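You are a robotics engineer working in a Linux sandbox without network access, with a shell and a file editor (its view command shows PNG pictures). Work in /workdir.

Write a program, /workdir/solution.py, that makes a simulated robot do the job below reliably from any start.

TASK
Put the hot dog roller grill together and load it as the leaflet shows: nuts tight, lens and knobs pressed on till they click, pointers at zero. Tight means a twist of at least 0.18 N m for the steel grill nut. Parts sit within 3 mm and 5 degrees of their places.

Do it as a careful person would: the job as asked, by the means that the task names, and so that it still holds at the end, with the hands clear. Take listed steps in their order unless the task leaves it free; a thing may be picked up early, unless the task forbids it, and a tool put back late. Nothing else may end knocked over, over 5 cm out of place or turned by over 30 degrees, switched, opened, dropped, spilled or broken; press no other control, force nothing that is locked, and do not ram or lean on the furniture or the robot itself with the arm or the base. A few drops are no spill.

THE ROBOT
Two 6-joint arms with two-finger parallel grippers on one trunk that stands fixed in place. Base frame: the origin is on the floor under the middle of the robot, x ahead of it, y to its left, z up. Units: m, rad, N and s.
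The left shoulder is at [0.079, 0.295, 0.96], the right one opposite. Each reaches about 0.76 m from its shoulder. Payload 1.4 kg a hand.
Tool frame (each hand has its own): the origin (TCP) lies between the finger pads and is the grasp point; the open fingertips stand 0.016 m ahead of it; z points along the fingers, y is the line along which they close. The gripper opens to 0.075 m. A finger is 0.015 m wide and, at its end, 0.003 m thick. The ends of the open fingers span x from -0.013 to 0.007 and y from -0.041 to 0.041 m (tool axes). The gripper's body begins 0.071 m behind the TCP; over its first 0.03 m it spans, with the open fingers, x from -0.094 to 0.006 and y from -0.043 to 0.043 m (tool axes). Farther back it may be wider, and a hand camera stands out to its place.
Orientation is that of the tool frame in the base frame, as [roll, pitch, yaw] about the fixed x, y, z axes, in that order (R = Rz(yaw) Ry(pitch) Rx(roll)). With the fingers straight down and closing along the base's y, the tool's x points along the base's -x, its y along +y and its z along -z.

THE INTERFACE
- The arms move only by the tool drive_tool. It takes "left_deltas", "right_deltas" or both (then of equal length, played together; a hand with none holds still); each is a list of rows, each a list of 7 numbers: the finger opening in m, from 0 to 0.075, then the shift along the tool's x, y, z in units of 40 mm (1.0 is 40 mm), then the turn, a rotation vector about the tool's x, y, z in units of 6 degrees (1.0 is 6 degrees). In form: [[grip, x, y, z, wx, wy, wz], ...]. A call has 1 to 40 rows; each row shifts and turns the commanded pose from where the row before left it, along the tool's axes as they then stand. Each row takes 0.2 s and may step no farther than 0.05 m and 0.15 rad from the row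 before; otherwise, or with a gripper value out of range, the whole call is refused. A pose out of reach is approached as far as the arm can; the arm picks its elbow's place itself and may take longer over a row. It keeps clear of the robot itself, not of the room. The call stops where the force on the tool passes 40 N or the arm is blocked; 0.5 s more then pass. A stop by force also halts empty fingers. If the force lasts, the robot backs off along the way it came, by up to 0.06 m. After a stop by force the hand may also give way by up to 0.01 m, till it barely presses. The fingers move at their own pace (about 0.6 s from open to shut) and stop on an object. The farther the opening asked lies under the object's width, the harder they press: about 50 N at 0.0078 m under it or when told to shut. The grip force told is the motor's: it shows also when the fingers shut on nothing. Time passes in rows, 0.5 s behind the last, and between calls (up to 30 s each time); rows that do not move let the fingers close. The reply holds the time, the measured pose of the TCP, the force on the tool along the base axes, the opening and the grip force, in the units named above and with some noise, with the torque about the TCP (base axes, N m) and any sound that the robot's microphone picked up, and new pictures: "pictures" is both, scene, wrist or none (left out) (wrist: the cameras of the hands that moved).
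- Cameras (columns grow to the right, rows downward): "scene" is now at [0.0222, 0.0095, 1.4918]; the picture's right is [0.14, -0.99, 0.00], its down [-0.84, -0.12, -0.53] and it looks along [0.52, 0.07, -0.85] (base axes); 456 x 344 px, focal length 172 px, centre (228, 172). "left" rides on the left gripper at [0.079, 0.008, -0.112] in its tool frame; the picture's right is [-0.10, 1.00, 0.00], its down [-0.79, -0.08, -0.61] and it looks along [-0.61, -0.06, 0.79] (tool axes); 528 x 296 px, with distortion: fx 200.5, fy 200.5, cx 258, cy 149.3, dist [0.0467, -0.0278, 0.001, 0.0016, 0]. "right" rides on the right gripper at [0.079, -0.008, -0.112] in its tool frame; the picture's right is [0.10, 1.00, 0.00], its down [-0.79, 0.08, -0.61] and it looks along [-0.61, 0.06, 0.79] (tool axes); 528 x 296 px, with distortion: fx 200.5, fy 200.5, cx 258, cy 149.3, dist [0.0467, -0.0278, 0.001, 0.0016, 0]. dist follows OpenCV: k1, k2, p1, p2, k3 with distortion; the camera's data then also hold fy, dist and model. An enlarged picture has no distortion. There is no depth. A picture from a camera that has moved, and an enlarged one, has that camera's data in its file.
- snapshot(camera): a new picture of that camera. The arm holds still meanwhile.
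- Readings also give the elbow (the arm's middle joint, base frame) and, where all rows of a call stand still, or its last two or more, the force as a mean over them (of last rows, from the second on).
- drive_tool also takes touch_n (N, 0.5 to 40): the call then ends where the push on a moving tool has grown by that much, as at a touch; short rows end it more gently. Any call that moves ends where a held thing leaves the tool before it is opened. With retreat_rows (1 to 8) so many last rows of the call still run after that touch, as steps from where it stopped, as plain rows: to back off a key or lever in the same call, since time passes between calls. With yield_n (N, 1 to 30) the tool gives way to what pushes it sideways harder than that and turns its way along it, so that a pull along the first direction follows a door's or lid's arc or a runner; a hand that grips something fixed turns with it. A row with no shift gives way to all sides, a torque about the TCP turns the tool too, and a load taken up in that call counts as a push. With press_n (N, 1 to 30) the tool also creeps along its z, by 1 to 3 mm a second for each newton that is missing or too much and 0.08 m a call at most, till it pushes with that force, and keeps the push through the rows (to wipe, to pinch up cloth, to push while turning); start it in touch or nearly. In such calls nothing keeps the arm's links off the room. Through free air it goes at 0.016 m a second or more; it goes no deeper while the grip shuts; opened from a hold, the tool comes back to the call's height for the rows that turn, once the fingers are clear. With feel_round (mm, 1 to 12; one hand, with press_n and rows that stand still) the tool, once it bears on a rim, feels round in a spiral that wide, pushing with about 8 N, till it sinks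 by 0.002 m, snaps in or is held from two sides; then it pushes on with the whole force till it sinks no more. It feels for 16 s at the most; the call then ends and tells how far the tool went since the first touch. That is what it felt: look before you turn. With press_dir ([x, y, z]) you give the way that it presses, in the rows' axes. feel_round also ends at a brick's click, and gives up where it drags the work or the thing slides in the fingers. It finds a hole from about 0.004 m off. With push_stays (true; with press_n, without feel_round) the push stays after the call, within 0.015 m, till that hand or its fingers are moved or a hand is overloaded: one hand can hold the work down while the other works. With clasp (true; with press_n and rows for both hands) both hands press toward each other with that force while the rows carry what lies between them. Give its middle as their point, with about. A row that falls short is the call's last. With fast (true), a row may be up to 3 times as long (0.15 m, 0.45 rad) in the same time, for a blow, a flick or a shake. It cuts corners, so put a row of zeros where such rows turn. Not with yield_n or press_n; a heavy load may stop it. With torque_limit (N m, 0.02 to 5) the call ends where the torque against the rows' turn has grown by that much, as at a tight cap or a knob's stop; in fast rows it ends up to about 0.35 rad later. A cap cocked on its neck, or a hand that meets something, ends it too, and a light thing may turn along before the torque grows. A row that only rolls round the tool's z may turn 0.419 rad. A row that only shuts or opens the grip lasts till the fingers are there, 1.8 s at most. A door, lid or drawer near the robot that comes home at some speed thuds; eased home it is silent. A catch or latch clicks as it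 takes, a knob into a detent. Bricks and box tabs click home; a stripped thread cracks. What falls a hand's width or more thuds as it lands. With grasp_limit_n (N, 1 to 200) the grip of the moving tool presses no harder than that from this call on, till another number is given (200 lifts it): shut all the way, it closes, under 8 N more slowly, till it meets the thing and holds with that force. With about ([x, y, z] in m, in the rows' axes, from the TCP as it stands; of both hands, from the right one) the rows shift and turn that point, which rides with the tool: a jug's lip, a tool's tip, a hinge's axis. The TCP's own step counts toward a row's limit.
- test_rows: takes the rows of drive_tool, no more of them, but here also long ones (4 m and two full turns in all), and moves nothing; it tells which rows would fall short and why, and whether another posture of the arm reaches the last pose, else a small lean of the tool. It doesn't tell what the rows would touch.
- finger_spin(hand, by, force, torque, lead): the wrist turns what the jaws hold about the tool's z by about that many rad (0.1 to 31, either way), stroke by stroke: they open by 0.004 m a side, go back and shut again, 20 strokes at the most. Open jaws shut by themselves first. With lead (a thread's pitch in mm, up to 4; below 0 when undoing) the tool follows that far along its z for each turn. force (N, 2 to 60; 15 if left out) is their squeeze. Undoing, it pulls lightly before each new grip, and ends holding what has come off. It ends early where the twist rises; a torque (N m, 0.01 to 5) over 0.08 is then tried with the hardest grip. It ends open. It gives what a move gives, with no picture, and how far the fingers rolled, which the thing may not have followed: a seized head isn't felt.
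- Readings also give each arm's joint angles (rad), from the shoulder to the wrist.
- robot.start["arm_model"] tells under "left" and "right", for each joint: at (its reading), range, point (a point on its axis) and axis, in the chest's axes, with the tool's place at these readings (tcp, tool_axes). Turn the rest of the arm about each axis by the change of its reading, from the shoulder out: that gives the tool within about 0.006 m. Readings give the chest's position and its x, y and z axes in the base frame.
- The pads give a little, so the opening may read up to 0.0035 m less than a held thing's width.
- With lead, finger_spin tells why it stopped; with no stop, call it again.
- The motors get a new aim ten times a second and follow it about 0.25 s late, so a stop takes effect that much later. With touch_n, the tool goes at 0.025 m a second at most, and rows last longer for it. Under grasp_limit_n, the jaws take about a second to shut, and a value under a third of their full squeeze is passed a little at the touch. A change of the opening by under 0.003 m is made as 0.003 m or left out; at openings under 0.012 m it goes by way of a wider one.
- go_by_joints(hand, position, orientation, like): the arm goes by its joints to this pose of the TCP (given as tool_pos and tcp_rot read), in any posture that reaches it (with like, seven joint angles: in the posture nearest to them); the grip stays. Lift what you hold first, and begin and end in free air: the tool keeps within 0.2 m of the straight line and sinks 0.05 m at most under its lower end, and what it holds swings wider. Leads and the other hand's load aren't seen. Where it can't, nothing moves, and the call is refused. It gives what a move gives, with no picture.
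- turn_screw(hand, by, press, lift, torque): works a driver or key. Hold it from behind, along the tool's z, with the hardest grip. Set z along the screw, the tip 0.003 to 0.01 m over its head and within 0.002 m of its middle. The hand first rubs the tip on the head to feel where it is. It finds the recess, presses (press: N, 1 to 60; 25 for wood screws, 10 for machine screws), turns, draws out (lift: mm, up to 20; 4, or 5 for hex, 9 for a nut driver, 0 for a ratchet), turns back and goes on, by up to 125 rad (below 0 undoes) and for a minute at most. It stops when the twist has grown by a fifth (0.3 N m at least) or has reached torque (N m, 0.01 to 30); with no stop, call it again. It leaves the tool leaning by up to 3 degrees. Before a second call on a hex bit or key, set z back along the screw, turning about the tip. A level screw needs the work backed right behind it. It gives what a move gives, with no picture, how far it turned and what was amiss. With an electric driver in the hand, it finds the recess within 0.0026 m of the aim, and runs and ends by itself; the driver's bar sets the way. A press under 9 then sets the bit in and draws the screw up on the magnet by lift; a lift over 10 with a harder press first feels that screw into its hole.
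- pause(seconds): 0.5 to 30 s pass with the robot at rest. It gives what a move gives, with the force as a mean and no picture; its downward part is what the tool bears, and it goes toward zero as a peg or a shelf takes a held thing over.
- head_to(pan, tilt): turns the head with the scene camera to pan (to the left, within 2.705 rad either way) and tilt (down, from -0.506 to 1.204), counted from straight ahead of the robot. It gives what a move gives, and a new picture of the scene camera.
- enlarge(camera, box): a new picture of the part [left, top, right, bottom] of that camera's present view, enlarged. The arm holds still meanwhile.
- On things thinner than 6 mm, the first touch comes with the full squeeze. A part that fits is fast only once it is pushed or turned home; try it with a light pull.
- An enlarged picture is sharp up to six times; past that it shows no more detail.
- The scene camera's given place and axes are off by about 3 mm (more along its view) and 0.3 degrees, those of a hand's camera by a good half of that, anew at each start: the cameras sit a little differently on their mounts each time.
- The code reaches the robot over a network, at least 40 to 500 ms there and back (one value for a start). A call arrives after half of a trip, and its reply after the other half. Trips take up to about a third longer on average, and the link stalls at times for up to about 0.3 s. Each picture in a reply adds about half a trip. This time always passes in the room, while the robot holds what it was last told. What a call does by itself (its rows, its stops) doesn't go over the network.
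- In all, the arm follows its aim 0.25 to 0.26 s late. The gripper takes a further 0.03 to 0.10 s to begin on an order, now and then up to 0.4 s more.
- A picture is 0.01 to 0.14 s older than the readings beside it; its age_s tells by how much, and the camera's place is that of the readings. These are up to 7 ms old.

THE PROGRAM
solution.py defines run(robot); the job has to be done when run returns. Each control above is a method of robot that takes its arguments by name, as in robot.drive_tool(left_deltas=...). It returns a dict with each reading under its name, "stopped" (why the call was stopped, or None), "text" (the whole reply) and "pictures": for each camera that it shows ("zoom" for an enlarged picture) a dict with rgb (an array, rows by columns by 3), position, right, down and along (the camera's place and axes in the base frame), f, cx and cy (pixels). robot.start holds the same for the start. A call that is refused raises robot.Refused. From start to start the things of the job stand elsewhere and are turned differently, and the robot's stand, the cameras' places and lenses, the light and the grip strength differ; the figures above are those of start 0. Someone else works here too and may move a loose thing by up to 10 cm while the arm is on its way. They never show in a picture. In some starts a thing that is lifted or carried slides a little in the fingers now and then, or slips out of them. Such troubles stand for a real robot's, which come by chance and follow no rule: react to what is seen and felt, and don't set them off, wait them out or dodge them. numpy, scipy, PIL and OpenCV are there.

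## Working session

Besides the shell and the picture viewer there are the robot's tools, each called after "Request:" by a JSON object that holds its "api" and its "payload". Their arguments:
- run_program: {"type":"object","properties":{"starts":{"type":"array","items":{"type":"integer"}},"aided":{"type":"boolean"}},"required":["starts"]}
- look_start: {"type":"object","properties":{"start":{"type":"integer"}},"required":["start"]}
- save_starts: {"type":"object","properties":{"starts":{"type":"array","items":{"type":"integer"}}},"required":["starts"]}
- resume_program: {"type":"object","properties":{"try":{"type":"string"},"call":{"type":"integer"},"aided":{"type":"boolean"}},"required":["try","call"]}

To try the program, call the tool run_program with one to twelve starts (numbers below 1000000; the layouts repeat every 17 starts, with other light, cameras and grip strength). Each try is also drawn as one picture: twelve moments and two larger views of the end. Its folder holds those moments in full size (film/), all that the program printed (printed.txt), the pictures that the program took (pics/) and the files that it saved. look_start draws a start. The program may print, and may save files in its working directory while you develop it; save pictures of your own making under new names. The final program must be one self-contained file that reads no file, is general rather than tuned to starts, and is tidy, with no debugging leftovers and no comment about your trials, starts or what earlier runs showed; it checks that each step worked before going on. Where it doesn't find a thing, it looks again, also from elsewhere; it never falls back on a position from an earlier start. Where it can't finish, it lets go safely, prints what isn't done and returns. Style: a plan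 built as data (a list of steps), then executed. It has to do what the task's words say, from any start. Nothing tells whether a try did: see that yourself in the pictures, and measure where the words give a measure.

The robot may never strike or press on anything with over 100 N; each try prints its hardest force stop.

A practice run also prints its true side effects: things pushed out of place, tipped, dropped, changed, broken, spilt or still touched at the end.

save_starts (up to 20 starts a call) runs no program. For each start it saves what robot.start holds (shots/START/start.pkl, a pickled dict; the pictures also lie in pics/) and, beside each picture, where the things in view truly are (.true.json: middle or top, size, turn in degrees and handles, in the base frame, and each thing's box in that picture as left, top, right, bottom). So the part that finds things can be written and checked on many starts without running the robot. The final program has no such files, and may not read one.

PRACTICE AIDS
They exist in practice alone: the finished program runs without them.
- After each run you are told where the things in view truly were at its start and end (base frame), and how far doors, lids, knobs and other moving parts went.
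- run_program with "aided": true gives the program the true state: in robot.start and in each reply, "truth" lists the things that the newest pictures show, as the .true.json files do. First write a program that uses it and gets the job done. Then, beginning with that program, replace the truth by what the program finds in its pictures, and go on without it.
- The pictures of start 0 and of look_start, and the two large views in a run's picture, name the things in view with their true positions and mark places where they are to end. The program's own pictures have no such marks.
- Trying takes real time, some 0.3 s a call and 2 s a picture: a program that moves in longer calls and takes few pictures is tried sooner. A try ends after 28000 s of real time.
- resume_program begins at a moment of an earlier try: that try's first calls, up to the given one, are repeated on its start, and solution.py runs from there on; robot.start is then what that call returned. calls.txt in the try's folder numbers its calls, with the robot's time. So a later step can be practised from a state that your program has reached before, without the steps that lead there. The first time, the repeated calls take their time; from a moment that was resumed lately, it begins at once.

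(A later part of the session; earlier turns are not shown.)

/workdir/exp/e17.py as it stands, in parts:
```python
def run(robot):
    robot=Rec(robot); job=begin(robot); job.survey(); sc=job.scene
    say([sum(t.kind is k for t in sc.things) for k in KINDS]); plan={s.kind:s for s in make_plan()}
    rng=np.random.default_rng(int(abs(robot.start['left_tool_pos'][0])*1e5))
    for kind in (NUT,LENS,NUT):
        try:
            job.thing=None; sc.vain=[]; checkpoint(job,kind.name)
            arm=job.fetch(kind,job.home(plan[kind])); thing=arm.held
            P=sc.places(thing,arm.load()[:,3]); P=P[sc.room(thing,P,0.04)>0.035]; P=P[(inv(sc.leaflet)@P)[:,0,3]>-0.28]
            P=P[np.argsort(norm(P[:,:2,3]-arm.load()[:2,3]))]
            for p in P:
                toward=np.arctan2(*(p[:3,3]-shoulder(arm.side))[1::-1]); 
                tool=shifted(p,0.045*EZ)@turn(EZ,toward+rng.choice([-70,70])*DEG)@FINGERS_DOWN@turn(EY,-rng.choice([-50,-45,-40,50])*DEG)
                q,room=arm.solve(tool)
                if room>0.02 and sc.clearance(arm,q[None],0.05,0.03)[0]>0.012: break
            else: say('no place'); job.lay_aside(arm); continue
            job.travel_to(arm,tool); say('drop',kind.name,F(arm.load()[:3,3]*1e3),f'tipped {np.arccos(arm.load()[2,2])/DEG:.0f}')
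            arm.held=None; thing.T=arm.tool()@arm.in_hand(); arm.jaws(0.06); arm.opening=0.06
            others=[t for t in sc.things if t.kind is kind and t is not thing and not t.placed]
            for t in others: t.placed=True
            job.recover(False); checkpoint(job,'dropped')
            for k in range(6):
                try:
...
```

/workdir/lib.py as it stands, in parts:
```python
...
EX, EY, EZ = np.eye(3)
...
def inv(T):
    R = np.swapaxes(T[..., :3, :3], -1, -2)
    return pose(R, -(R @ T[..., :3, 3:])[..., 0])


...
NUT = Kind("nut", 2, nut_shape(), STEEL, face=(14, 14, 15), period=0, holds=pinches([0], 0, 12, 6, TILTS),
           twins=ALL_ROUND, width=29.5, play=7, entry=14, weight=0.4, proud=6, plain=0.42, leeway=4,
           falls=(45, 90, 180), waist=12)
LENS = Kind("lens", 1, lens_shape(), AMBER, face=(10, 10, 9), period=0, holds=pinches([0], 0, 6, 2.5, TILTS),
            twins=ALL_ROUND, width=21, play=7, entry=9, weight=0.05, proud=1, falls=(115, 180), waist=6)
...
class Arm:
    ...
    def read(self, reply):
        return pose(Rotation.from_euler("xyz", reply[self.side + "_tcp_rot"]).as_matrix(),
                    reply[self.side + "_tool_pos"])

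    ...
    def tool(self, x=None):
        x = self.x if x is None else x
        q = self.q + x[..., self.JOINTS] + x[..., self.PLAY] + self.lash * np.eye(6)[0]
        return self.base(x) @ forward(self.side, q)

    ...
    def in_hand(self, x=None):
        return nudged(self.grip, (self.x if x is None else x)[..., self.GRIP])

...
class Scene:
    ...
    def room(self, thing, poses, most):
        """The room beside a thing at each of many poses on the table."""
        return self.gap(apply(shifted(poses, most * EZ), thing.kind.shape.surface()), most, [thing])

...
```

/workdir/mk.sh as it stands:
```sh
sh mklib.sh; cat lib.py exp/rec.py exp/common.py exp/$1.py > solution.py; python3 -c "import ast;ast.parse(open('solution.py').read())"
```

Request:
{"api": "run_program", "payload": {"starts": [0,3,7,10]}}

```text
start 0: the program crashed; ended at 69 s after 33 calls; force stops 0; side effects: none; picture: runs/027_start0/film.png
truly, at the start (base frame, m): roller grill middle [0.57, 0.015, 0.795], turned -90.0 degrees; black drip pan middle [0.71, -0.352, 0.748], turned -79.0 degrees; grill roller middle [0.462, 0.427, 0.76], turned 2.0 degrees; grill roller middle [0.463, 0.377, 0.76], turned 2.0 degrees; grill roller middle [0.465, 0.327, 0.76], turned 2.0 degrees; grill roller middle [0.467, 0.277, 0.76], turned 2.0 degrees; grill roller middle [0.468, 0.226, 0.76], turned 2.0 degrees; axle cover middle [0.644, 0.315, 0.746], turned -6.0 degrees; axle cover middle [0.768, 0.318, 0.746], turned 57.0 degrees; splash guard middle [0.475, -0.403, 0.782], turned -7.0 degrees; smoked wiener middle [0.468, -0.173, 0.756], turned 0.0 degrees; smoked wiener middle [0.468, -0.223, 0.756], turned 0.0 degrees; smoked wiener middle [0.468, -0.277, 0.756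], turned 0.0 degrees; smoked wiener middle [0.468, -0.323, 0.756], turned 0.0 degrees; steel grill nut middle [0.425, 0.138, 0.749], turned -26.0 degrees; grill knob middle [0.367, 0.066, 0.751], turned -109.0 degrees
truly, at the end (base frame, m): roller grill middle [0.57, 0.015, 0.795], turned -90.0 degrees; black drip pan middle [0.71, -0.352, 0.748], turned -79.0 degrees; grill roller middle [0.462, 0.427, 0.76], turned 2.0 degrees; grill roller middle [0.463, 0.377, 0.76], turned 2.0 degrees; grill roller middle [0.465, 0.327, 0.76], turned 2.0 degrees; grill roller middle [0.467, 0.277, 0.76], turned 2.0 degrees; grill roller middle [0.468, 0.226, 0.76], turned 2.0 degrees; axle cover middle [0.644, 0.315, 0.746], turned -6.0 degrees; axle cover middle [0.768, 0.318, 0.746], turned 57.0 degrees; splash guard middle [0.475, -0.403, 0.782], turned -7.0 degrees; smoked wiener middle [0.468, -0.173, 0.756], turned 0.0 degrees; smoked wiener middle [0.468, -0.223, 0.756], turned 0.0 degrees; smoked wiener middle [0.468, -0.277, 0.756], turned 0.0 degrees; smoked wiener middle [0.468, -0.323, 0.756], turned 0.0 degrees; steel grill nut middle [0.425, 0.138, 0.749], turned -26.0 degrees; grill knob middle [0.367, 0.066, 0.751], turned -109.0 degrees
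#15 [1, 4, 2, 5, 2, 2, 1, 1]
#32 drop nut [424.3 -55.0 765.0] tipped 20
Traceback (most recent call last):
  File "solution.py", line 2581, in run
    job.recover(False); checkpoint(job,'dropped')
    ~~~~~~~~~~~^^^^^^^
  File "solution.py", line 2474, in g
    if before: log(N(),'>>',name,before(self,*a,**k))
                                 ~~~~~~^^^^^^^^^^^^^
TypeError: <lambda>() takes 1 positional argument but 2 were given

start 3: the program crashed; ended at 65 s after 36 calls; force stops 0; side effects: none; picture: runs/027_start3/film.png
truly, at the start (base frame, m): roller grill middle [0.569, -0.035, 0.795], turned -90.0 degrees; black drip pan middle [0.753, -0.339, 0.748], turned 167.0 degrees; grill roller middle [0.474, 0.353, 0.76], turned -2.0 degrees; grill roller middle [0.472, 0.303, 0.76], turned -2.0 degrees; grill roller middle [0.47, 0.253, 0.76], turned -2.0 degrees; grill roller middle [0.469, 0.203, 0.76], turned -2.0 degrees; grill roller middle [0.467, 0.152, 0.76], turned -2.0 degrees; axle cover middle [0.649, 0.364, 0.746], turned 173.0 degrees; axle cover middle [0.773, 0.347, 0.746], turned 77.0 degrees; splash guard middle [0.482, -0.463, 0.782], turned 1.0 degrees; smoked wiener middle [0.475, -0.217, 0.756], turned 2.0 degrees; smoked wiener middle [0.476, -0.267, 0.756], turned 2.0 degrees; smoked wiener middle [0.478, -0.32, 0.756], turned 2.0 degrees; smoked wiener middle [0.48, -0.367, 0.756], turned 2.0 degrees; steel grill nut middle [0.4, 0.088, 0.749], turned -24.0 degrees; grill knob middle [0.43, 0.03, 0.751], turned -86.0 degrees
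truly, at the end (base frame, m): roller grill middle [0.569, -0.035, 0.795], turned -90.0 degrees; black drip pan middle [0.753, -0.339, 0.748], turned 167.0 degrees; grill roller middle [0.474, 0.353, 0.76], turned -2.0 degrees; grill roller middle [0.472, 0.303, 0.76], turned -2.0 degrees; grill roller middle [0.47, 0.253, 0.76], turned -2.0 degrees; grill roller middle [0.469, 0.203, 0.76], turned -2.0 degrees; grill roller middle [0.467, 0.152, 0.76], turned -2.0 degrees; axle cover middle [0.649, 0.364, 0.746], turned 173.0 degrees; axle cover middle [0.773, 0.347, 0.746], turned 77.0 degrees; splash guard middle [0.482, -0.463, 0.782], turned 1.0 degrees; smoked wiener middle [0.475, -0.217, 0.756], turned 2.0 degrees; smoked wiener middle [0.476, -0.267, 0.756], turned 2.0 degrees; smoked wiener middle [0.478, -0.32, 0.756], turned 2.0 degrees; smoked wiener middle [0.48, -0.367, 0.756], turned 2.0 degrees; steel grill nut middle [0.399, 0.089, 0.749], turned 4.0 degrees; grill knob middle [0.43, 0.03, 0.751], turned -86.0 degrees
#15 [1, 4, 2, 5, 2, 2, 1, 1]
#31 no place
#36 TROUBLE nut stopped in row 2 (right hand): the held thing left the tool; the commanded pose is now the measured one
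Traceback (most recent call last):
  File "solution.py", line 2576, in run
    else: say('no place'); job.lay_aside(arm); continue
                           ~~~~~~~~~~~~~^^^^^
  File "solution.py", line 2475, in g
    r=f(self,*a,**k)
  File "solution.py", line 2068, in lay_aside
    return self.set_down(arm, goal)
           ~~~~~~~~~~~~~^^^^^^^^^^^
  File "solution.py", line 2053, in set_down
    self.lower(arm, over, 22, 0)
    ~~~~~~~~~~^^^^^^^^^^^^^^^^^^
  File "solution.py", line 2475, in g
    r=f(self,*a,**k)
  File "solution.py", line 2105, in lower
    miss = arm.move(over(goal), 0.003, push=-push * EZ)
  File "solution.py", line 2431, in move
    way=offset(self.tool(),T); r=_move(self,T,*a,**k)
                                 ~~~~~^^^^^^^^^^^^^^^
  File "solution.py", line 1139, in move
    self.drive(nudged(self.aim, np.outer(np.arange(1, count + 1) / count, way)))
    ~~~~~~~~~~^^^^^^^^^^^^^^^^^^^^^^^^^^^^^^^^^^^^^^^^^^^^^^^^^^^^^^^^^^^^^^^^^^
  File "solution.py", line 1075, in drive
    raise Trouble(self.reply["stopped"])
<run_path>.Trouble: stopped in row 2 (right hand): the held thing left the tool; the commanded pose is now the measured one

During handling of the above exception, another exception occurred:

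Traceback (most recent call last):
  File "solution.py", line 2589, in run
    except (Trouble,robot.Refused) as e: say('TROUBLE',kind.name,e); job.thing and job.recover(False)
                                                                                   ~~~~~~~~~~~^^^^^^^
  File "solution.py", line 2474, in g
    if before: log(N(),'>>',name,before(self,*a,**k))
                                 ~~~~~~^^^^^^^^^^^^^
TypeError: <lambda>() takes 1 positional argument but 2 were given

start 7: the program crashed; ended at 70 s after 33 calls; force stops 0; side effects: none; picture: runs/027_start7/film.png
truly, at the start (base frame, m): roller grill middle [0.57, 0.015, 0.795], turned -90.0 degrees; black drip pan middle [0.678, -0.287, 0.748], turned -165.0 degrees; grill roller middle [0.477, 0.396, 0.76], turned -1.0 degrees; grill roller middle [0.476, 0.346, 0.76], turned -1.0 degrees; grill roller middle [0.475, 0.296, 0.76], turned -1.0 degrees; grill roller middle [0.475, 0.246, 0.76], turned -1.0 degrees; grill roller middle [0.474, 0.194, 0.76], turned -1.0 degrees; axle cover middle [0.635, 0.252, 0.746], turned 9.0 degrees; axle cover middle [0.744, 0.392, 0.746], turned -163.0 degrees; splash guard middle [0.454, -0.39, 0.782], turned 4.0 degrees; smoked wiener middle [0.445, -0.169, 0.756], turned 0.0 degrees; smoked wiener middle [0.445, -0.219, 0.756], turned 0.0 degrees; smoked wiener middle [0.445, -0.272, 0.756], turned 0.0 degrees; smoked wiener middle [0.445, -0.319, 0.756], turned 0.0 degrees; steel grill nut middle [0.409, 0.143, 0.749], turned -99.0 degrees; grill knob middle [0.402, 0.078, 0.751], turned 98.0 degrees
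truly, at the end (base frame, m): roller grill middle [0.57, 0.015, 0.795], turned -90.0 degrees; black drip pan middle [0.678, -0.287, 0.748], turned -165.0 degrees; grill roller middle [0.477, 0.396, 0.76], turned -1.0 degrees; grill roller middle [0.476, 0.346, 0.76], turned -1.0 degrees; grill roller middle [0.475, 0.296, 0.76], turned -1.0 degrees; grill roller middle [0.475, 0.246, 0.76], turned -1.0 degrees; grill roller middle [0.474, 0.194, 0.76], turned -1.0 degrees; axle cover middle [0.635, 0.252, 0.746], turned 9.0 degrees; axle cover middle [0.744, 0.392, 0.746], turned -163.0 degrees; splash guard middle [0.454, -0.39, 0.782], turned 4.0 degrees; smoked wiener middle [0.445, -0.169, 0.756], turned 0.0 degrees; smoked wiener middle [0.445, -0.219, 0.756], turned 0.0 degrees; smoked wiener middle [0.445, -0.272, 0.756], turned 0.0 degrees; smoked wiener middle [0.445, -0.319, 0.756], turned 0.0 degrees; steel grill nut middle [0.409, 0.143, 0.749], turned -99.0 degrees; grill knob middle [0.402, 0.078, 0.751], turned 98.0 degrees
#15 [1, 4, 2, 5, 2, 2, 1, 1]
#32 drop nut [594.3 -156.6 766.5] tipped 15
Traceback (most recent call last):
  File "solution.py", line 2581, in run
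    job.recover(False); checkpoint(job,'dropped')
    ~~~~~~~~~~~^^^^^^^
  File "solution.py", line 2474, in g
    if before: log(N(),'>>',name,before(self,*a,**k))
                                 ~~~~~~^^^^^^^^^^^^^
TypeError: <lambda>() takes 1 positional argument but 2 were given

start 10: the program ran to its end; ended at 150 s after 96 calls; force stops 0; side effects: none; picture: runs/027_start10/film.png
truly, at the start (base frame, m): roller grill middle [0.57, 0.015, 0.795], turned -90.0 degrees; black drip pan middle [0.734, -0.371, 0.748], turned 57.0 degrees; grill roller middle [0.49, 0.433, 0.76], turned -6.0 degrees; grill roller middle [0.484, 0.383, 0.76], turned -6.0 degrees; grill roller middle [0.479, 0.333, 0.76], turned -6.0 degrees; grill roller middle [0.473, 0.284, 0.76], turned -6.0 degrees; grill roller middle [0.468, 0.232, 0.76], turned -6.0 degrees; axle cover middle [0.7, 0.452, 0.746], turned -71.0 degrees; axle cover middle [0.7, 0.307, 0.746], turned -123.0 degrees; splash guard middle [0.478, -0.389, 0.782], turned -4.0 degrees; smoked wiener middle [0.485, -0.169, 0.756], turned -1.0 degrees; smoked wiener middle [0.484, -0.219, 0.756], turned -1.0 degrees; smoked wiener middle [0.483, -0.272, 0.756], turned -1.0 degrees; smoked wiener middle [0.483, -0.319, 0.756], turned -1.0 degrees; steel grill nut middle [0.363, 0.164, 0.749], turned -26.0 degrees; grill knob middle [0.43, 0.023, 0.751], turned -82.0 degrees
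truly, at the end (base frame, m): roller grill middle [0.57, 0.015, 0.795], turned -90.0 degrees; black drip pan middle [0.734, -0.371, 0.748], turned 57.0 degrees; grill roller middle [0.49, 0.433, 0.76], turned -6.0 degrees; grill roller middle [0.484, 0.383, 0.76], turned -6.0 degrees; grill roller middle [0.479, 0.333, 0.76], turned -6.0 degrees; grill roller middle [0.473, 0.284, 0.76], turned -6.0 degrees; grill roller middle [0.468, 0.232, 0.76], turned -6.0 degrees; axle cover middle [0.7, 0.452, 0.746], turned -71.0 degrees; axle cover middle [0.7, 0.307, 0.746], turned -123.0 degrees; splash guard middle [0.478, -0.389, 0.782], turned -4.0 degrees; smoked wiener middle [0.485, -0.169, 0.756], turned -1.0 degrees; smoked wiener middle [0.484, -0.219, 0.756], turned -1.0 degrees; smoked wiener middle [0.483, -0.272, 0.756], turned -1.0 degrees; smoked wiener middle [0.483, -0.319, 0.756], turned -1.0 degrees; steel grill nut middle [0.363, 0.164, 0.749], turned -26.0 degrees; grill knob middle [0.43, 0.023, 0.751], turned -82.0 degrees
#15 [1, 4, 2, 5, 2, 2, 1, 1]
#32 no place
#61 no place
#82 no place
```

```bash
cd /workdir; tail -22 runs/027_start3/trace.txt | cut -c1-200; sed -i 's/traced(Job,.recover.,lambda j,\*\*k:k)/traced(Job,"recover",lambda j,*a,**k:(a,k))/' exp/common.py; grep -n recover exp/common.py
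```

```text
#22  swing r q [33 32 79 43 90 -54] miss [-0.8 1.1 -0.1 -0.5 -0.1 0.5] t 49
#23 SEE r grill ok share 0.73 n 607 off [0.5 -1.2 0.2 -0.1 -0.2 -0.0] sd [0.10 0.21 0.18 0.09 0.07 0.05] tool [-0.1 0.7 -0.1 0.1 0.1 0.0] 0.1s
#23 >> pick nut right cost 2.3 hold [-7 0 23] tilt 30 lean 0 [-170.0 123.2 -0.3] yaw 0.1
#23 >> take_hold nut right
#24  swing r q [47 43 87 20 83 -9] miss [-0.2 2.4 -1.0 0.6 -0.0 0.2] t 52
#25 SEE r nut ok share 0.72 n 157 off [-0.7 1.7 1.7 0.4 -0.0 0.0] sd [0.18 0.32 0.27 0.22 0.25 0.22] tool [0.1 -1.2 -1.5 -0.3 0.1 -0.0] 0.4s
#26   mv r way [-2 5 -24] miss [-1.8 -0.5 -3.3 -0.3 0.3 0.0] lead [0 0 0] F [0.3 -1.0 1.3] M [-0.04 0.04 0.00] w 44.0
#27   mv r way [-2 -0 -23] miss [-1.1 0.5 -1.2 0.0 -0.0 -0.0] lead [-1 -0 -2] F [0.3 -0.1 0.3] M [0.02 0.02 0.01] w 44.0
#28   mv r way [-1 0 -1] miss [-0.8 0.3 0.1 0.1 -0.1 -0.0] lead [-2 0 -3] F [2.2 1.0 -0.1] M [-0.03 0.00 0.02] w 44.0
#29  jaws r 0.0 -> 28.8 f 50 moved [0.0 -0.0 -0.8 0.1 -0.1 -0.1] F [-1.4 -0.6 0.3]
#30   mv r way [0 -0 35] miss [1.3 1.2 5.4 0.4 -0.2 -0.2] lead [0 0 0] F [0.4 0.2 -0.3] M [0.01 -0.05 -0.01] w 28.8
#31 SEE r nut ok share 0.72 n 124 off [0.3 0.5 0.9 -0.0 0.4 -0.0] sd [0.21 0.37 0.19 0.23 0.30 1.51] tool [-0.0 0.0 0.0 0.0 0.0 -0.0] 0.3s
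#31 !! no place
#31 == no place
#31 >> lay_aside 
#32  swing r q [45 46 85 22 72 -29] miss [2.3 1.0 2.0 0.4 -0.5 0.2] t 61
#33 SEE r nut ok share 0.58 n 126 off [0.0 0.1 -0.0 0.3 -0.1 -0.0] sd [0.12 0.44 0.24 0.28 0.24 1.51] tool [-0.0 0.0 -0.0 0.0 0.0 -0.0] 0.3s
#34   mv r way [2 -1 -11] miss [0.2 -1.4 -2.4 0.0 0.1 0.1] lead [0 0 0] F [-0.8 0.3 -0.3] M [0.00 0.02 0.01] w 28.8
#35   mv r way [0 -1 -11] miss [0.8 -0.7 -2.8 0.0 0.1 0.1] lead [0 0 0] F [-0.1 0.7 0.2] M [0.01 -0.01 0.01] w 28.8 push [0.0 0.0 0.0]
#36 STOPPED stopped in row 2 (right hand): the held thing left the tool; the commanded pose is now the measured one
#36 !! TROUBLE nut stopped in row 2 (right hand): the held thing left the tool; the commanded pose is now the measured one
#36 == TROUBLE nut stopped in row 2 (right hand): the held thing left the tool; the commanded pose is now the measured one
24:traced(Job,"recover",lambda j,*a,**k:(a,k))
```

```bash
cd /workdir; python3 - <<'EOF'
s=open('exp/e17.py').read()
s=s.replace("P=P[sc.room(thing,P,0.04)>0.035]; P=P[(inv(sc.leaflet)@P)[:,0,3]>-0.28]","P=P[sc.room(thing,P,0.03)>0.022]; P=P[(inv(sc.leaflet)@P)[:,0,3]>-0.29]")
s=s.replace("for p in P:\n","for p in np.repeat(P,8,axis=0):\n")
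s=s.replace("rng.choice([-70,70])","rng.choice([-90,-70,-40,40,70,90])").replace("[-50,-45,-40,50]","[-55,-50,-45,-40,-30,55]").replace("0.045*EZ","0.055*EZ")
s=s.replace("if room>0.02 and","if (tool@arm.in_hand())[2,2]<0.5 and room>0.02 and")
open('exp/e17.py','w').write(s)
EOF
sh mk.sh e17
```

```text
(no output)
```

Request:
{"api": "run_program", "payload": {"starts": [0,3,7,10]}}

```text
start 0: the program ran to its end; ended at 223 s after 112 calls; force stops 0; side effects: none; picture: runs/028_start0/film.png
truly, at the start (base frame, m): roller grill middle [0.57, 0.015, 0.795], turned -90.0 degrees; black drip pan middle [0.71, -0.352, 0.748], turned -79.0 degrees; grill roller middle [0.462, 0.427, 0.76], turned 2.0 degrees; grill roller middle [0.463, 0.377, 0.76], turned 2.0 degrees; grill roller middle [0.465, 0.327, 0.76], turned 2.0 degrees; grill roller middle [0.467, 0.277, 0.76], turned 2.0 degrees; grill roller middle [0.468, 0.226, 0.76], turned 2.0 degrees; axle cover middle [0.644, 0.315, 0.746], turned -6.0 degrees; axle cover middle [0.768, 0.318, 0.746], turned 57.0 degrees; splash guard middle [0.475, -0.403, 0.782], turned -7.0 degrees; smoked wiener middle [0.468, -0.173, 0.756], turned 0.0 degrees; smoked wiener middle [0.468, -0.223, 0.756], turned 0.0 degrees; smoked wiener middle [0.468, -0.277, 0.756], turned 0.0 degrees; smoked wiener middle [0.468, -0.323, 0.756], turned 0.0 degrees; steel grill nut middle [0.425, 0.138, 0.749], turned -26.0 degrees; grill knob middle [0.367, 0.066, 0.751], turned -109.0 degrees
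truly, at the end (base frame, m): roller grill middle [0.57, 0.015, 0.795], turned -90.0 degrees; black drip pan middle [0.71, -0.352, 0.748], turned -79.0 degrees; grill roller middle [0.462, 0.427, 0.76], turned 2.0 degrees; grill roller middle [0.463, 0.377, 0.76], turned 2.0 degrees; grill roller middle [0.465, 0.327, 0.76], turned 2.0 degrees; grill roller middle [0.467, 0.277, 0.76], turned 2.0 degrees; grill roller middle [0.468, 0.226, 0.76], turned 2.0 degrees; axle cover middle [0.644, 0.315, 0.746], turned -6.0 degrees; axle cover middle [0.768, 0.318, 0.746], turned 57.0 degrees; splash guard middle [0.475, -0.403, 0.782], turned -7.0 degrees; smoked wiener middle [0.468, -0.173, 0.756], turned 0.0 degrees; smoked wiener middle [0.468, -0.223, 0.756], turned 0.0 degrees; smoked wiener middle [0.468, -0.277, 0.756], turned 0.0 degrees; smoked wiener middle [0.468, -0.323, 0.756], turned 0.0 degrees; steel grill nut middle [0.424, 0.138, 0.749], turned -46.0 degrees; grill knob middle [0.367, 0.066, 0.751], turned -109.0 degrees
#15 [1, 4, 2, 5, 2, 2, 1, 1]
#31 drop nut [424.0 -48.3 778.4] tipped 60
#49 GOT IT nut 0 t 112
#76 no place
#97 no place

start 3: the program ran to its end; ended at 129 s after 88 calls; force stops 0; side effects: none; picture: runs/028_start3/film.png
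truly, at the start (base frame, m): roller grill middle [0.569, -0.035, 0.795], turned -90.0 degrees; black drip pan middle [0.753, -0.339, 0.748], turned 167.0 degrees; grill roller middle [0.474, 0.353, 0.76], turned -2.0 degrees; grill roller middle [0.472, 0.303, 0.76], turned -2.0 degrees; grill roller middle [0.47, 0.253, 0.76], turned -2.0 degrees; grill roller middle [0.469, 0.203, 0.76], turned -2.0 degrees; grill roller middle [0.467, 0.152, 0.76], turned -2.0 degrees; axle cover middle [0.649, 0.364, 0.746], turned 173.0 degrees; axle cover middle [0.773, 0.347, 0.746], turned 77.0 degrees; splash guard middle [0.482, -0.463, 0.782], turned 1.0 degrees; smoked wiener middle [0.475, -0.217, 0.756], turned 2.0 degrees; smoked wiener middle [0.476, -0.267, 0.756], turned 2.0 degrees; smoked wiener middle [0.478, -0.32, 0.756], turned 2.0 degrees; smoked wiener middle [0.48, -0.367, 0.756], turned 2.0 degrees; steel grill nut middle [0.4, 0.088, 0.749], turned -24.0 degrees; grill knob middle [0.43, 0.03, 0.751], turned -86.0 degrees
truly, at the end (base frame, m): roller grill middle [0.569, -0.035, 0.795], turned -90.0 degrees; black drip pan middle [0.753, -0.339, 0.748], turned 167.0 degrees; grill roller middle [0.474, 0.353, 0.76], turned -2.0 degrees; grill roller middle [0.472, 0.303, 0.76], turned -2.0 degrees; grill roller middle [0.47, 0.253, 0.76], turned -2.0 degrees; grill roller middle [0.469, 0.203, 0.76], turned -2.0 degrees; grill roller middle [0.467, 0.152, 0.76], turned -2.0 degrees; axle cover middle [0.649, 0.364, 0.746], turned 173.0 degrees; axle cover middle [0.773, 0.347, 0.746], turned 77.0 degrees; splash guard middle [0.482, -0.463, 0.782], turned 1.0 degrees; smoked wiener middle [0.475, -0.217, 0.756], turned 2.0 degrees; smoked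 wiener middle [0.476, -0.267, 0.756], turned 2.0 degrees; smoked wiener middle [0.478, -0.32, 0.756], turned 2.0 degrees; smoked wiener middle [0.48, -0.367, 0.756], turned 2.0 degrees; steel grill nut middle [0.396, 0.088, 0.749], turned -113.0 degrees; grill knob middle [0.43, 0.03, 0.751], turned -86.0 degrees
#15 [1, 4, 2, 5, 2, 2, 1, 1]
#30 no place
#50 no place
#73 no place

start 7: the program ran to its end; ended at 304 s after 153 calls; force stops 0; side effects: none; picture: runs/028_start7/film.png
truly, at the start (base frame, m): roller grill middle [0.57, 0.015, 0.795], turned -90.0 degrees; black drip pan middle [0.678, -0.287, 0.748], turned -165.0 degrees; grill roller middle [0.477, 0.396, 0.76], turned -1.0 degrees; grill roller middle [0.476, 0.346, 0.76], turned -1.0 degrees; grill roller middle [0.475, 0.296, 0.76], turned -1.0 degrees; grill roller middle [0.475, 0.246, 0.76], turned -1.0 degrees; grill roller middle [0.474, 0.194, 0.76], turned -1.0 degrees; axle cover middle [0.635, 0.252, 0.746], turned 9.0 degrees; axle cover middle [0.744, 0.392, 0.746], turned -163.0 degrees; splash guard middle [0.454, -0.39, 0.782], turned 4.0 degrees; smoked wiener middle [0.445, -0.169, 0.756], turned 0.0 degrees; smoked wiener middle [0.445, -0.219, 0.756], turned 0.0 degrees; smoked wiener middle [0.445, -0.272, 0.756], turned 0.0 degrees; smoked wiener middle [0.445, -0.319, 0.756], turned 0.0 degrees; steel grill nut middle [0.409, 0.143, 0.749], turned -99.0 degrees; grill knob middle [0.402, 0.078, 0.751], turned 98.0 degrees
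truly, at the end (base frame, m): roller grill middle [0.57, 0.015, 0.795], turned -90.0 degrees; black drip pan middle [0.678, -0.287, 0.748], turned -165.0 degrees; grill roller middle [0.477, 0.396, 0.76], turned -1.0 degrees; grill roller middle [0.476, 0.346, 0.76], turned -1.0 degrees; grill roller middle [0.475, 0.296, 0.76], turned -1.0 degrees; grill roller middle [0.475, 0.246, 0.76], turned -1.0 degrees; grill roller middle [0.474, 0.194, 0.76], turned -1.0 degrees; axle cover middle [0.635, 0.252, 0.746], turned 9.0 degrees; axle cover middle [0.744, 0.392, 0.746], turned -163.0 degrees; splash guard middle [0.454, -0.39, 0.782], turned 4.0 degrees; smoked wiener middle [0.445, -0.169, 0.756], turned 0.0 degrees; smoked wiener middle [0.445, -0.219, 0.756], turned 0.0 degrees; smoked wiener middle [0.445, -0.272, 0.756], turned 0.0 degrees; smoked wiener middle [0.445, -0.319, 0.756], turned 0.0 degrees; steel grill nut middle [0.409, 0.141, 0.749], turned -119.0 degrees; grill knob middle [0.402, 0.078, 0.751], turned 98.0 degrees
#15 [1, 4, 2, 5, 2, 2, 1, 1]
#33 drop nut [424.2 -36.1 782.7] tipped 74
#96 GOT IT nut 0 t 210
#117 no place
#138 no place

start 10: the program ran to its end; ended at 201 s after 115 calls; force stops 0; side effects: none; picture: runs/028_start10/film.png
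truly, at the start (base frame, m): roller grill middle [0.57, 0.015, 0.795], turned -90.0 degrees; black drip pan middle [0.734, -0.371, 0.748], turned 57.0 degrees; grill roller middle [0.49, 0.433, 0.76], turned -6.0 degrees; grill roller middle [0.484, 0.383, 0.76], turned -6.0 degrees; grill roller middle [0.479, 0.333, 0.76], turned -6.0 degrees; grill roller middle [0.473, 0.284, 0.76], turned -6.0 degrees; grill roller middle [0.468, 0.232, 0.76], turned -6.0 degrees; axle cover middle [0.7, 0.452, 0.746], turned -71.0 degrees; axle cover middle [0.7, 0.307, 0.746], turned -123.0 degrees; splash guard middle [0.478, -0.389, 0.782], turned -4.0 degrees; smoked wiener middle [0.485, -0.169, 0.756], turned -1.0 degrees; smoked wiener middle [0.484, -0.219, 0.756], turned -1.0 degrees; smoked wiener middle [0.483, -0.272, 0.756], turned -1.0 degrees; smoked wiener middle [0.483, -0.319, 0.756], turned -1.0 degrees; steel grill nut middle [0.363, 0.164, 0.749], turned -26.0 degrees; grill knob middle [0.43, 0.023, 0.751], turned -82.0 degrees
truly, at the end (base frame, m): roller grill middle [0.57, 0.015, 0.795], turned -90.0 degrees; black drip pan middle [0.734, -0.371, 0.748], turned 57.0 degrees; grill roller middle [0.49, 0.433, 0.76], turned -6.0 degrees; grill roller middle [0.484, 0.383, 0.76], turned -6.0 degrees; grill roller middle [0.479, 0.333, 0.76], turned -6.0 degrees; grill roller middle [0.473, 0.284, 0.76], turned -6.0 degrees; grill roller middle [0.468, 0.232, 0.76], turned -6.0 degrees; axle cover middle [0.7, 0.452, 0.746], turned -71.0 degrees; axle cover middle [0.7, 0.307, 0.746], turned -123.0 degrees; splash guard middle [0.478, -0.389, 0.782], turned -4.0 degrees; smoked wiener middle [0.485, -0.169, 0.756], turned -1.0 degrees; smoked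 wiener middle [0.484, -0.219, 0.756], turned -1.0 degrees; smoked wiener middle [0.483, -0.272, 0.756], turned -1.0 degrees; smoked wiener middle [0.483, -0.319, 0.756], turned -1.0 degrees; steel grill nut middle [0.362, 0.161, 0.749], turned -26.0 degrees; grill knob middle [0.43, 0.023, 0.751], turned -82.0 degrees
#15 [1, 4, 2, 5, 2, 2, 1, 1]
#32 drop nut [422.3 -105.6 776.7] tipped 64
#51 GOT IT nut 0 t 100
#80 no place
#100 no place
```

```bash
cd /workdir; for s in 0 7 10; do echo == $s; grep -v "  mv\| swing\|  rest" runs/028_start$s/trace.txt | sed -n '/drop nut/,/GOT IT/p' | cut -c1-170 | grep -v "^#[0-9]* !!"; done
```

```text
== 0
#31 == drop nut [424.0 -48.3 778.4] tipped 60
#32  jaws r 60.0 -> 60.0 f 0 moved [0.2 -0.3 -1.0 -0.2 0.0 0.5] F [1.5 0.5 -0.6]
#32 >> recover ((False,), {})
#34  jaws r 60.0 -> 60.0 f 0 moved [0.0 0.0 0.0 0.0 -0.0 -0.0] F [-0.6 -0.4 0.2]
#36 OVER share 0.67 n 370 off [-0.4 -0.0 0.4 -0.1 0.1 -0.1]
#36 >> find_again nut [-148.7 -60.9 38.4] yaw 125.6
#38 << sight nut [-142.8 -63.5 -0.2] yaw -0.1
#38 >> inspect nut [430 -51 740]
#42   lie share 0.74 n 234 tip 0
#42 << inspect True tip 0 [429 -50 739]
#42 >> pick nut right cost 2.4 hold [-7 0 23] tilt 30 lean 0 [-143.6 -62.7 -0.9] yaw -0.1
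#42 >> take_hold nut right
#44 SEE r nut ok share 0.71 n 156 off [0.4 -1.3 0.5 -0.0 -0.1 -0.0] sd [0.34 0.10 0.27 0.28 0.22 0.25] tool [-0.3 0.2 -0.4 0.0 0.1 0.0] 0.3s
#47  jaws r 0.0 -> 28.5 f 50 moved [0.0 -0.6 -0.6 0.0 -0.1 0.1] F [-1.2 -0.5 -0.5]
#49 SEE r nut ok share 0.88 n 126 off [0.0 0.1 0.8 0.4 -0.0 -0.0] sd [0.33 0.11 0.17 0.28 0.18 1.51] tool [-0.0 0.0 0.0 0.0 -0.0 -0.0] 0.3s
== 7
#33 == drop nut [424.2 -36.1 782.7] tipped 74
#34  jaws r 60.0 -> 60.0 f 0 moved [-0.0 0.2 0.1 0.1 -0.1 0.1] F [-1.1 -1.2 0.4]
#34 >> recover ((False,), {})
#36  jaws r 60.0 -> 60.0 f 0 moved [-0.1 -0.0 -0.2 -0.1 0.1 -0.0] F [0.0 0.7 0.0]
#38 OVER share 0.74 n 627 off [-0.1 0.0 0.1 0.0 0.0 -0.0]
#38 >> find_again nut [-145.0 -54.4 42.7] yaw 127.2
#40 << sight nut none
#48 << sight nut none
#48 >> inspect nut [415 -27 740]
#52   lie share 0.48 n 232 tip 89
#52 << inspect True tip 89 [424 -31 754]
#55 SEE l fingers ok share 0.80 n 125 off [-1.0 0.9 3.5 0.1 -0.3 -0.0] sd [0.20 0.14 0.22 0.14 0.21 0.28] tool [0.0 -0.0 0.0 -0.0 -0.0 -0.0] 0.0s
#56 SEE l grill ok share 0.56 n 471 off [-1.0 -8.8 -0.3 -1.0 0.3 -0.3] sd [0.43 0.36 0.46 0.21 0.19 0.14] tool [-0.5 3.7 0.8 1.0 -0.3 0.3] 0.9s
#57 SEE l grill ok share 0.65 n 837 off [-0.1 -0.4 -0.3 -0.2 0.1 -0.1] sd [0.16 0.13 0.17 0.08 0.07 0.06] tool [-0.6 -0.5 0.2 0.2 -0.1 0.1] 0.9s
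#59 SEE l grill ok share 0.64 n 636 off [2.4 -1.8 1.2 -0.2 -0.2 -0.0] sd [0.15 0.22 0.17 0.07 0.06 0.05] tool [-1.8 1.3 -0.6 0.2 0.2 0.0] 0.8s
#61 SEE l grill ok share 0.62 n 804 off [-1.9 -2.4 -0.4 -0.3 0.3 -0.3] sd [0.14 0.09 0.13 0.08 0.07 0.06] tool [0.7 0.9 0.2 0.3 -0.2 0.3] 0.9s
#61 >> relay nut left->None cost 2.9 tip 89 -> 0 tilts 49 40 to [-205.0 -3.9 1.0] yaw -140.3
#61 >> pick nut left cost 0.0 hold [6 0 20] tilt 40 lean 0 [-145.2 -49.2 13.8] yaw 119.5
#61 >> take_hold nut left
#63 SEE l nut ok share 0.59 n 174 off [-0.0 -2.8 3.3 -0.9 -0.7 -1.2] sd [0.19 0.28 0.20 2.45 3.20 0.46] tool [-0.6 1.5 -2.1 0.3 0.2 0.0] 0.4s
#66  jaws l 0.0 -> 28.8 f 57 moved [0.3 -0.5 0.0 -0.1 -0.2 -0.2] F [0.3 -0.6 0.5]
#68 SEE l nut ok share 0.59 n 129 off [-0.1 -0.3 0.3 -0.5 -0.4 -0.2] sd [0.24 0.31 0.14 0.99 1.24 0.52] tool [-0.0 -0.0 0.0 -0.0 0.0 -0.0] 0.3s
#70 SEE l nut ok share 0.86 n 130 off [-0.1 -0.1 0.2 -0.0 0.2 -0.0] sd [0.12 0.11 0.22 0.38 0.41 1.51] tool [-0.0 -0.0 -0.0 0.0 0.0 -0.0] 0.3s
#79 << lower True [-204.0 -5.2 3.0] yaw -140.4
#81  jaws l 43.5 -> 43.8 f 0 moved [0.2 -0.2 -1.4 -0.3 -0.2 0.0] F [-0.4 -0.5 -0.1]
#82 >> find_again nut [-204.0 -5.2 1.0] yaw -140.3
#84 << sight nut [-202.7 -6.8 -0.1] yaw -0.3
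#84 >> inspect nut [366 11 740]
#88   lie share 0.57 n 246 tip 0
#88 << inspect True tip 0 [365 11 739]
#88 >> pick nut right cost 2.5 hold [-8 0 23] tilt 35 lean 0 [-204.0 -7.2 -1.0] yaw -0.3
#88 >> take_hold nut right
#91 SEE r nut ok share 0.71 n 157 off [-0.2 4.0 2.2 0.9 -0.1 0.1] sd [0.08 0.39 0.25 0.20 0.26 0.25] tool [-0.6 -2.4 -1.9 -0.5 0.1 -0.1] 0.4s
#94  jaws r 0.0 -> 28.2 f 58 moved [-0.6 1.1 0.2 0.5 -0.0 0.3] F [-1.0 0.0 0.5]
#96 SEE r nut ok share 0.79 n 125 off [-0.1 0.9 -0.3 0.3 -0.0 -0.0] sd [0.12 0.38 0.15 0.18 0.28 1.51] tool [0.0 0.0 -0.0 0.0 0.0 0.0] 0.3s
== 10
#32 == drop nut [422.3 -105.6 776.7] tipped 64
#33  jaws r 60.0 -> 60.2 f 0 moved [0.1 0.2 0.3 0.1 0.1 0.2] F [-0.3 0.3 -0.8]
#33 >> recover ((False,), {})
#35  jaws r 60.2 -> 60.2 f 0 moved [-0.0 -0.0 -0.2 -0.0 0.0 0.0] F [-0.3 0.6 -0.2]
#37 OVER share 0.80 n 225 off [0.7 0.1 -0.7 0.0 0.1 -0.1]
#37 >> find_again nut [-148.6 -119.3 36.7] yaw 100.1
#39 << sight nut [-146.2 -124.5 -0.2] yaw -0.2
#39 >> inspect nut [425 -111 740]
#43   lie share 0.58 n 248 tip 0
#43 << inspect True tip 0 [424 -111 739]
#43 >> pick nut right cost 2.5 hold [-8 0 23] tilt 35 lean 0 [-146.8 -124.8 -0.8] yaw -0.2
#43 >> take_hold nut right
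#45 SEE r nut ok share 0.69 n 165 off [0.5 -0.6 -0.2 -0.1 -0.2 -0.0] sd [0.31 0.12 0.23 0.25 0.19 0.25] tool [-0.2 0.4 0.2 0.0 0.0 0.0] 0.4s
#49  jaws r 0.0 -> 28.6 f 53 moved [-0.1 -0.3 0.1 -0.1 -0.1 -0.1] F [0.2 -0.6 2.3]
#51 SEE r nut ok share 0.80 n 128 off [-0.3 -0.1 0.0 -0.0 0.3 0.0] sd [0.38 0.16 0.15 0.27 0.18 1.51] tool [-0.0 -0.0 0.0 -0.0 0.0 0.0] 0.3s
```

```bash
cd /workdir; python3 - <<'EOF'
s=open('exp/e17.py').read()
s=s.replace("for kind in (NUT,LENS,NUT):","for kind in (LENS,NUT,NUT):")
s=s.replace("[2,2]<0.5","[2,2]<0.8").replace("0.055*EZ","0.075*EZ").replace("P=P[sc.room(thing,P,0.03)>0.022]","P=P[sc.room(thing,P,0.03)>0.02]")
s=s.replace("[-55,-50,-45,-40,-30,55]","[-55,-50,-45,-40,-30,-20]")
open('exp/e17.py','w').write(s)
EOF
sh mk.sh e17
```

```text
(no output)
```

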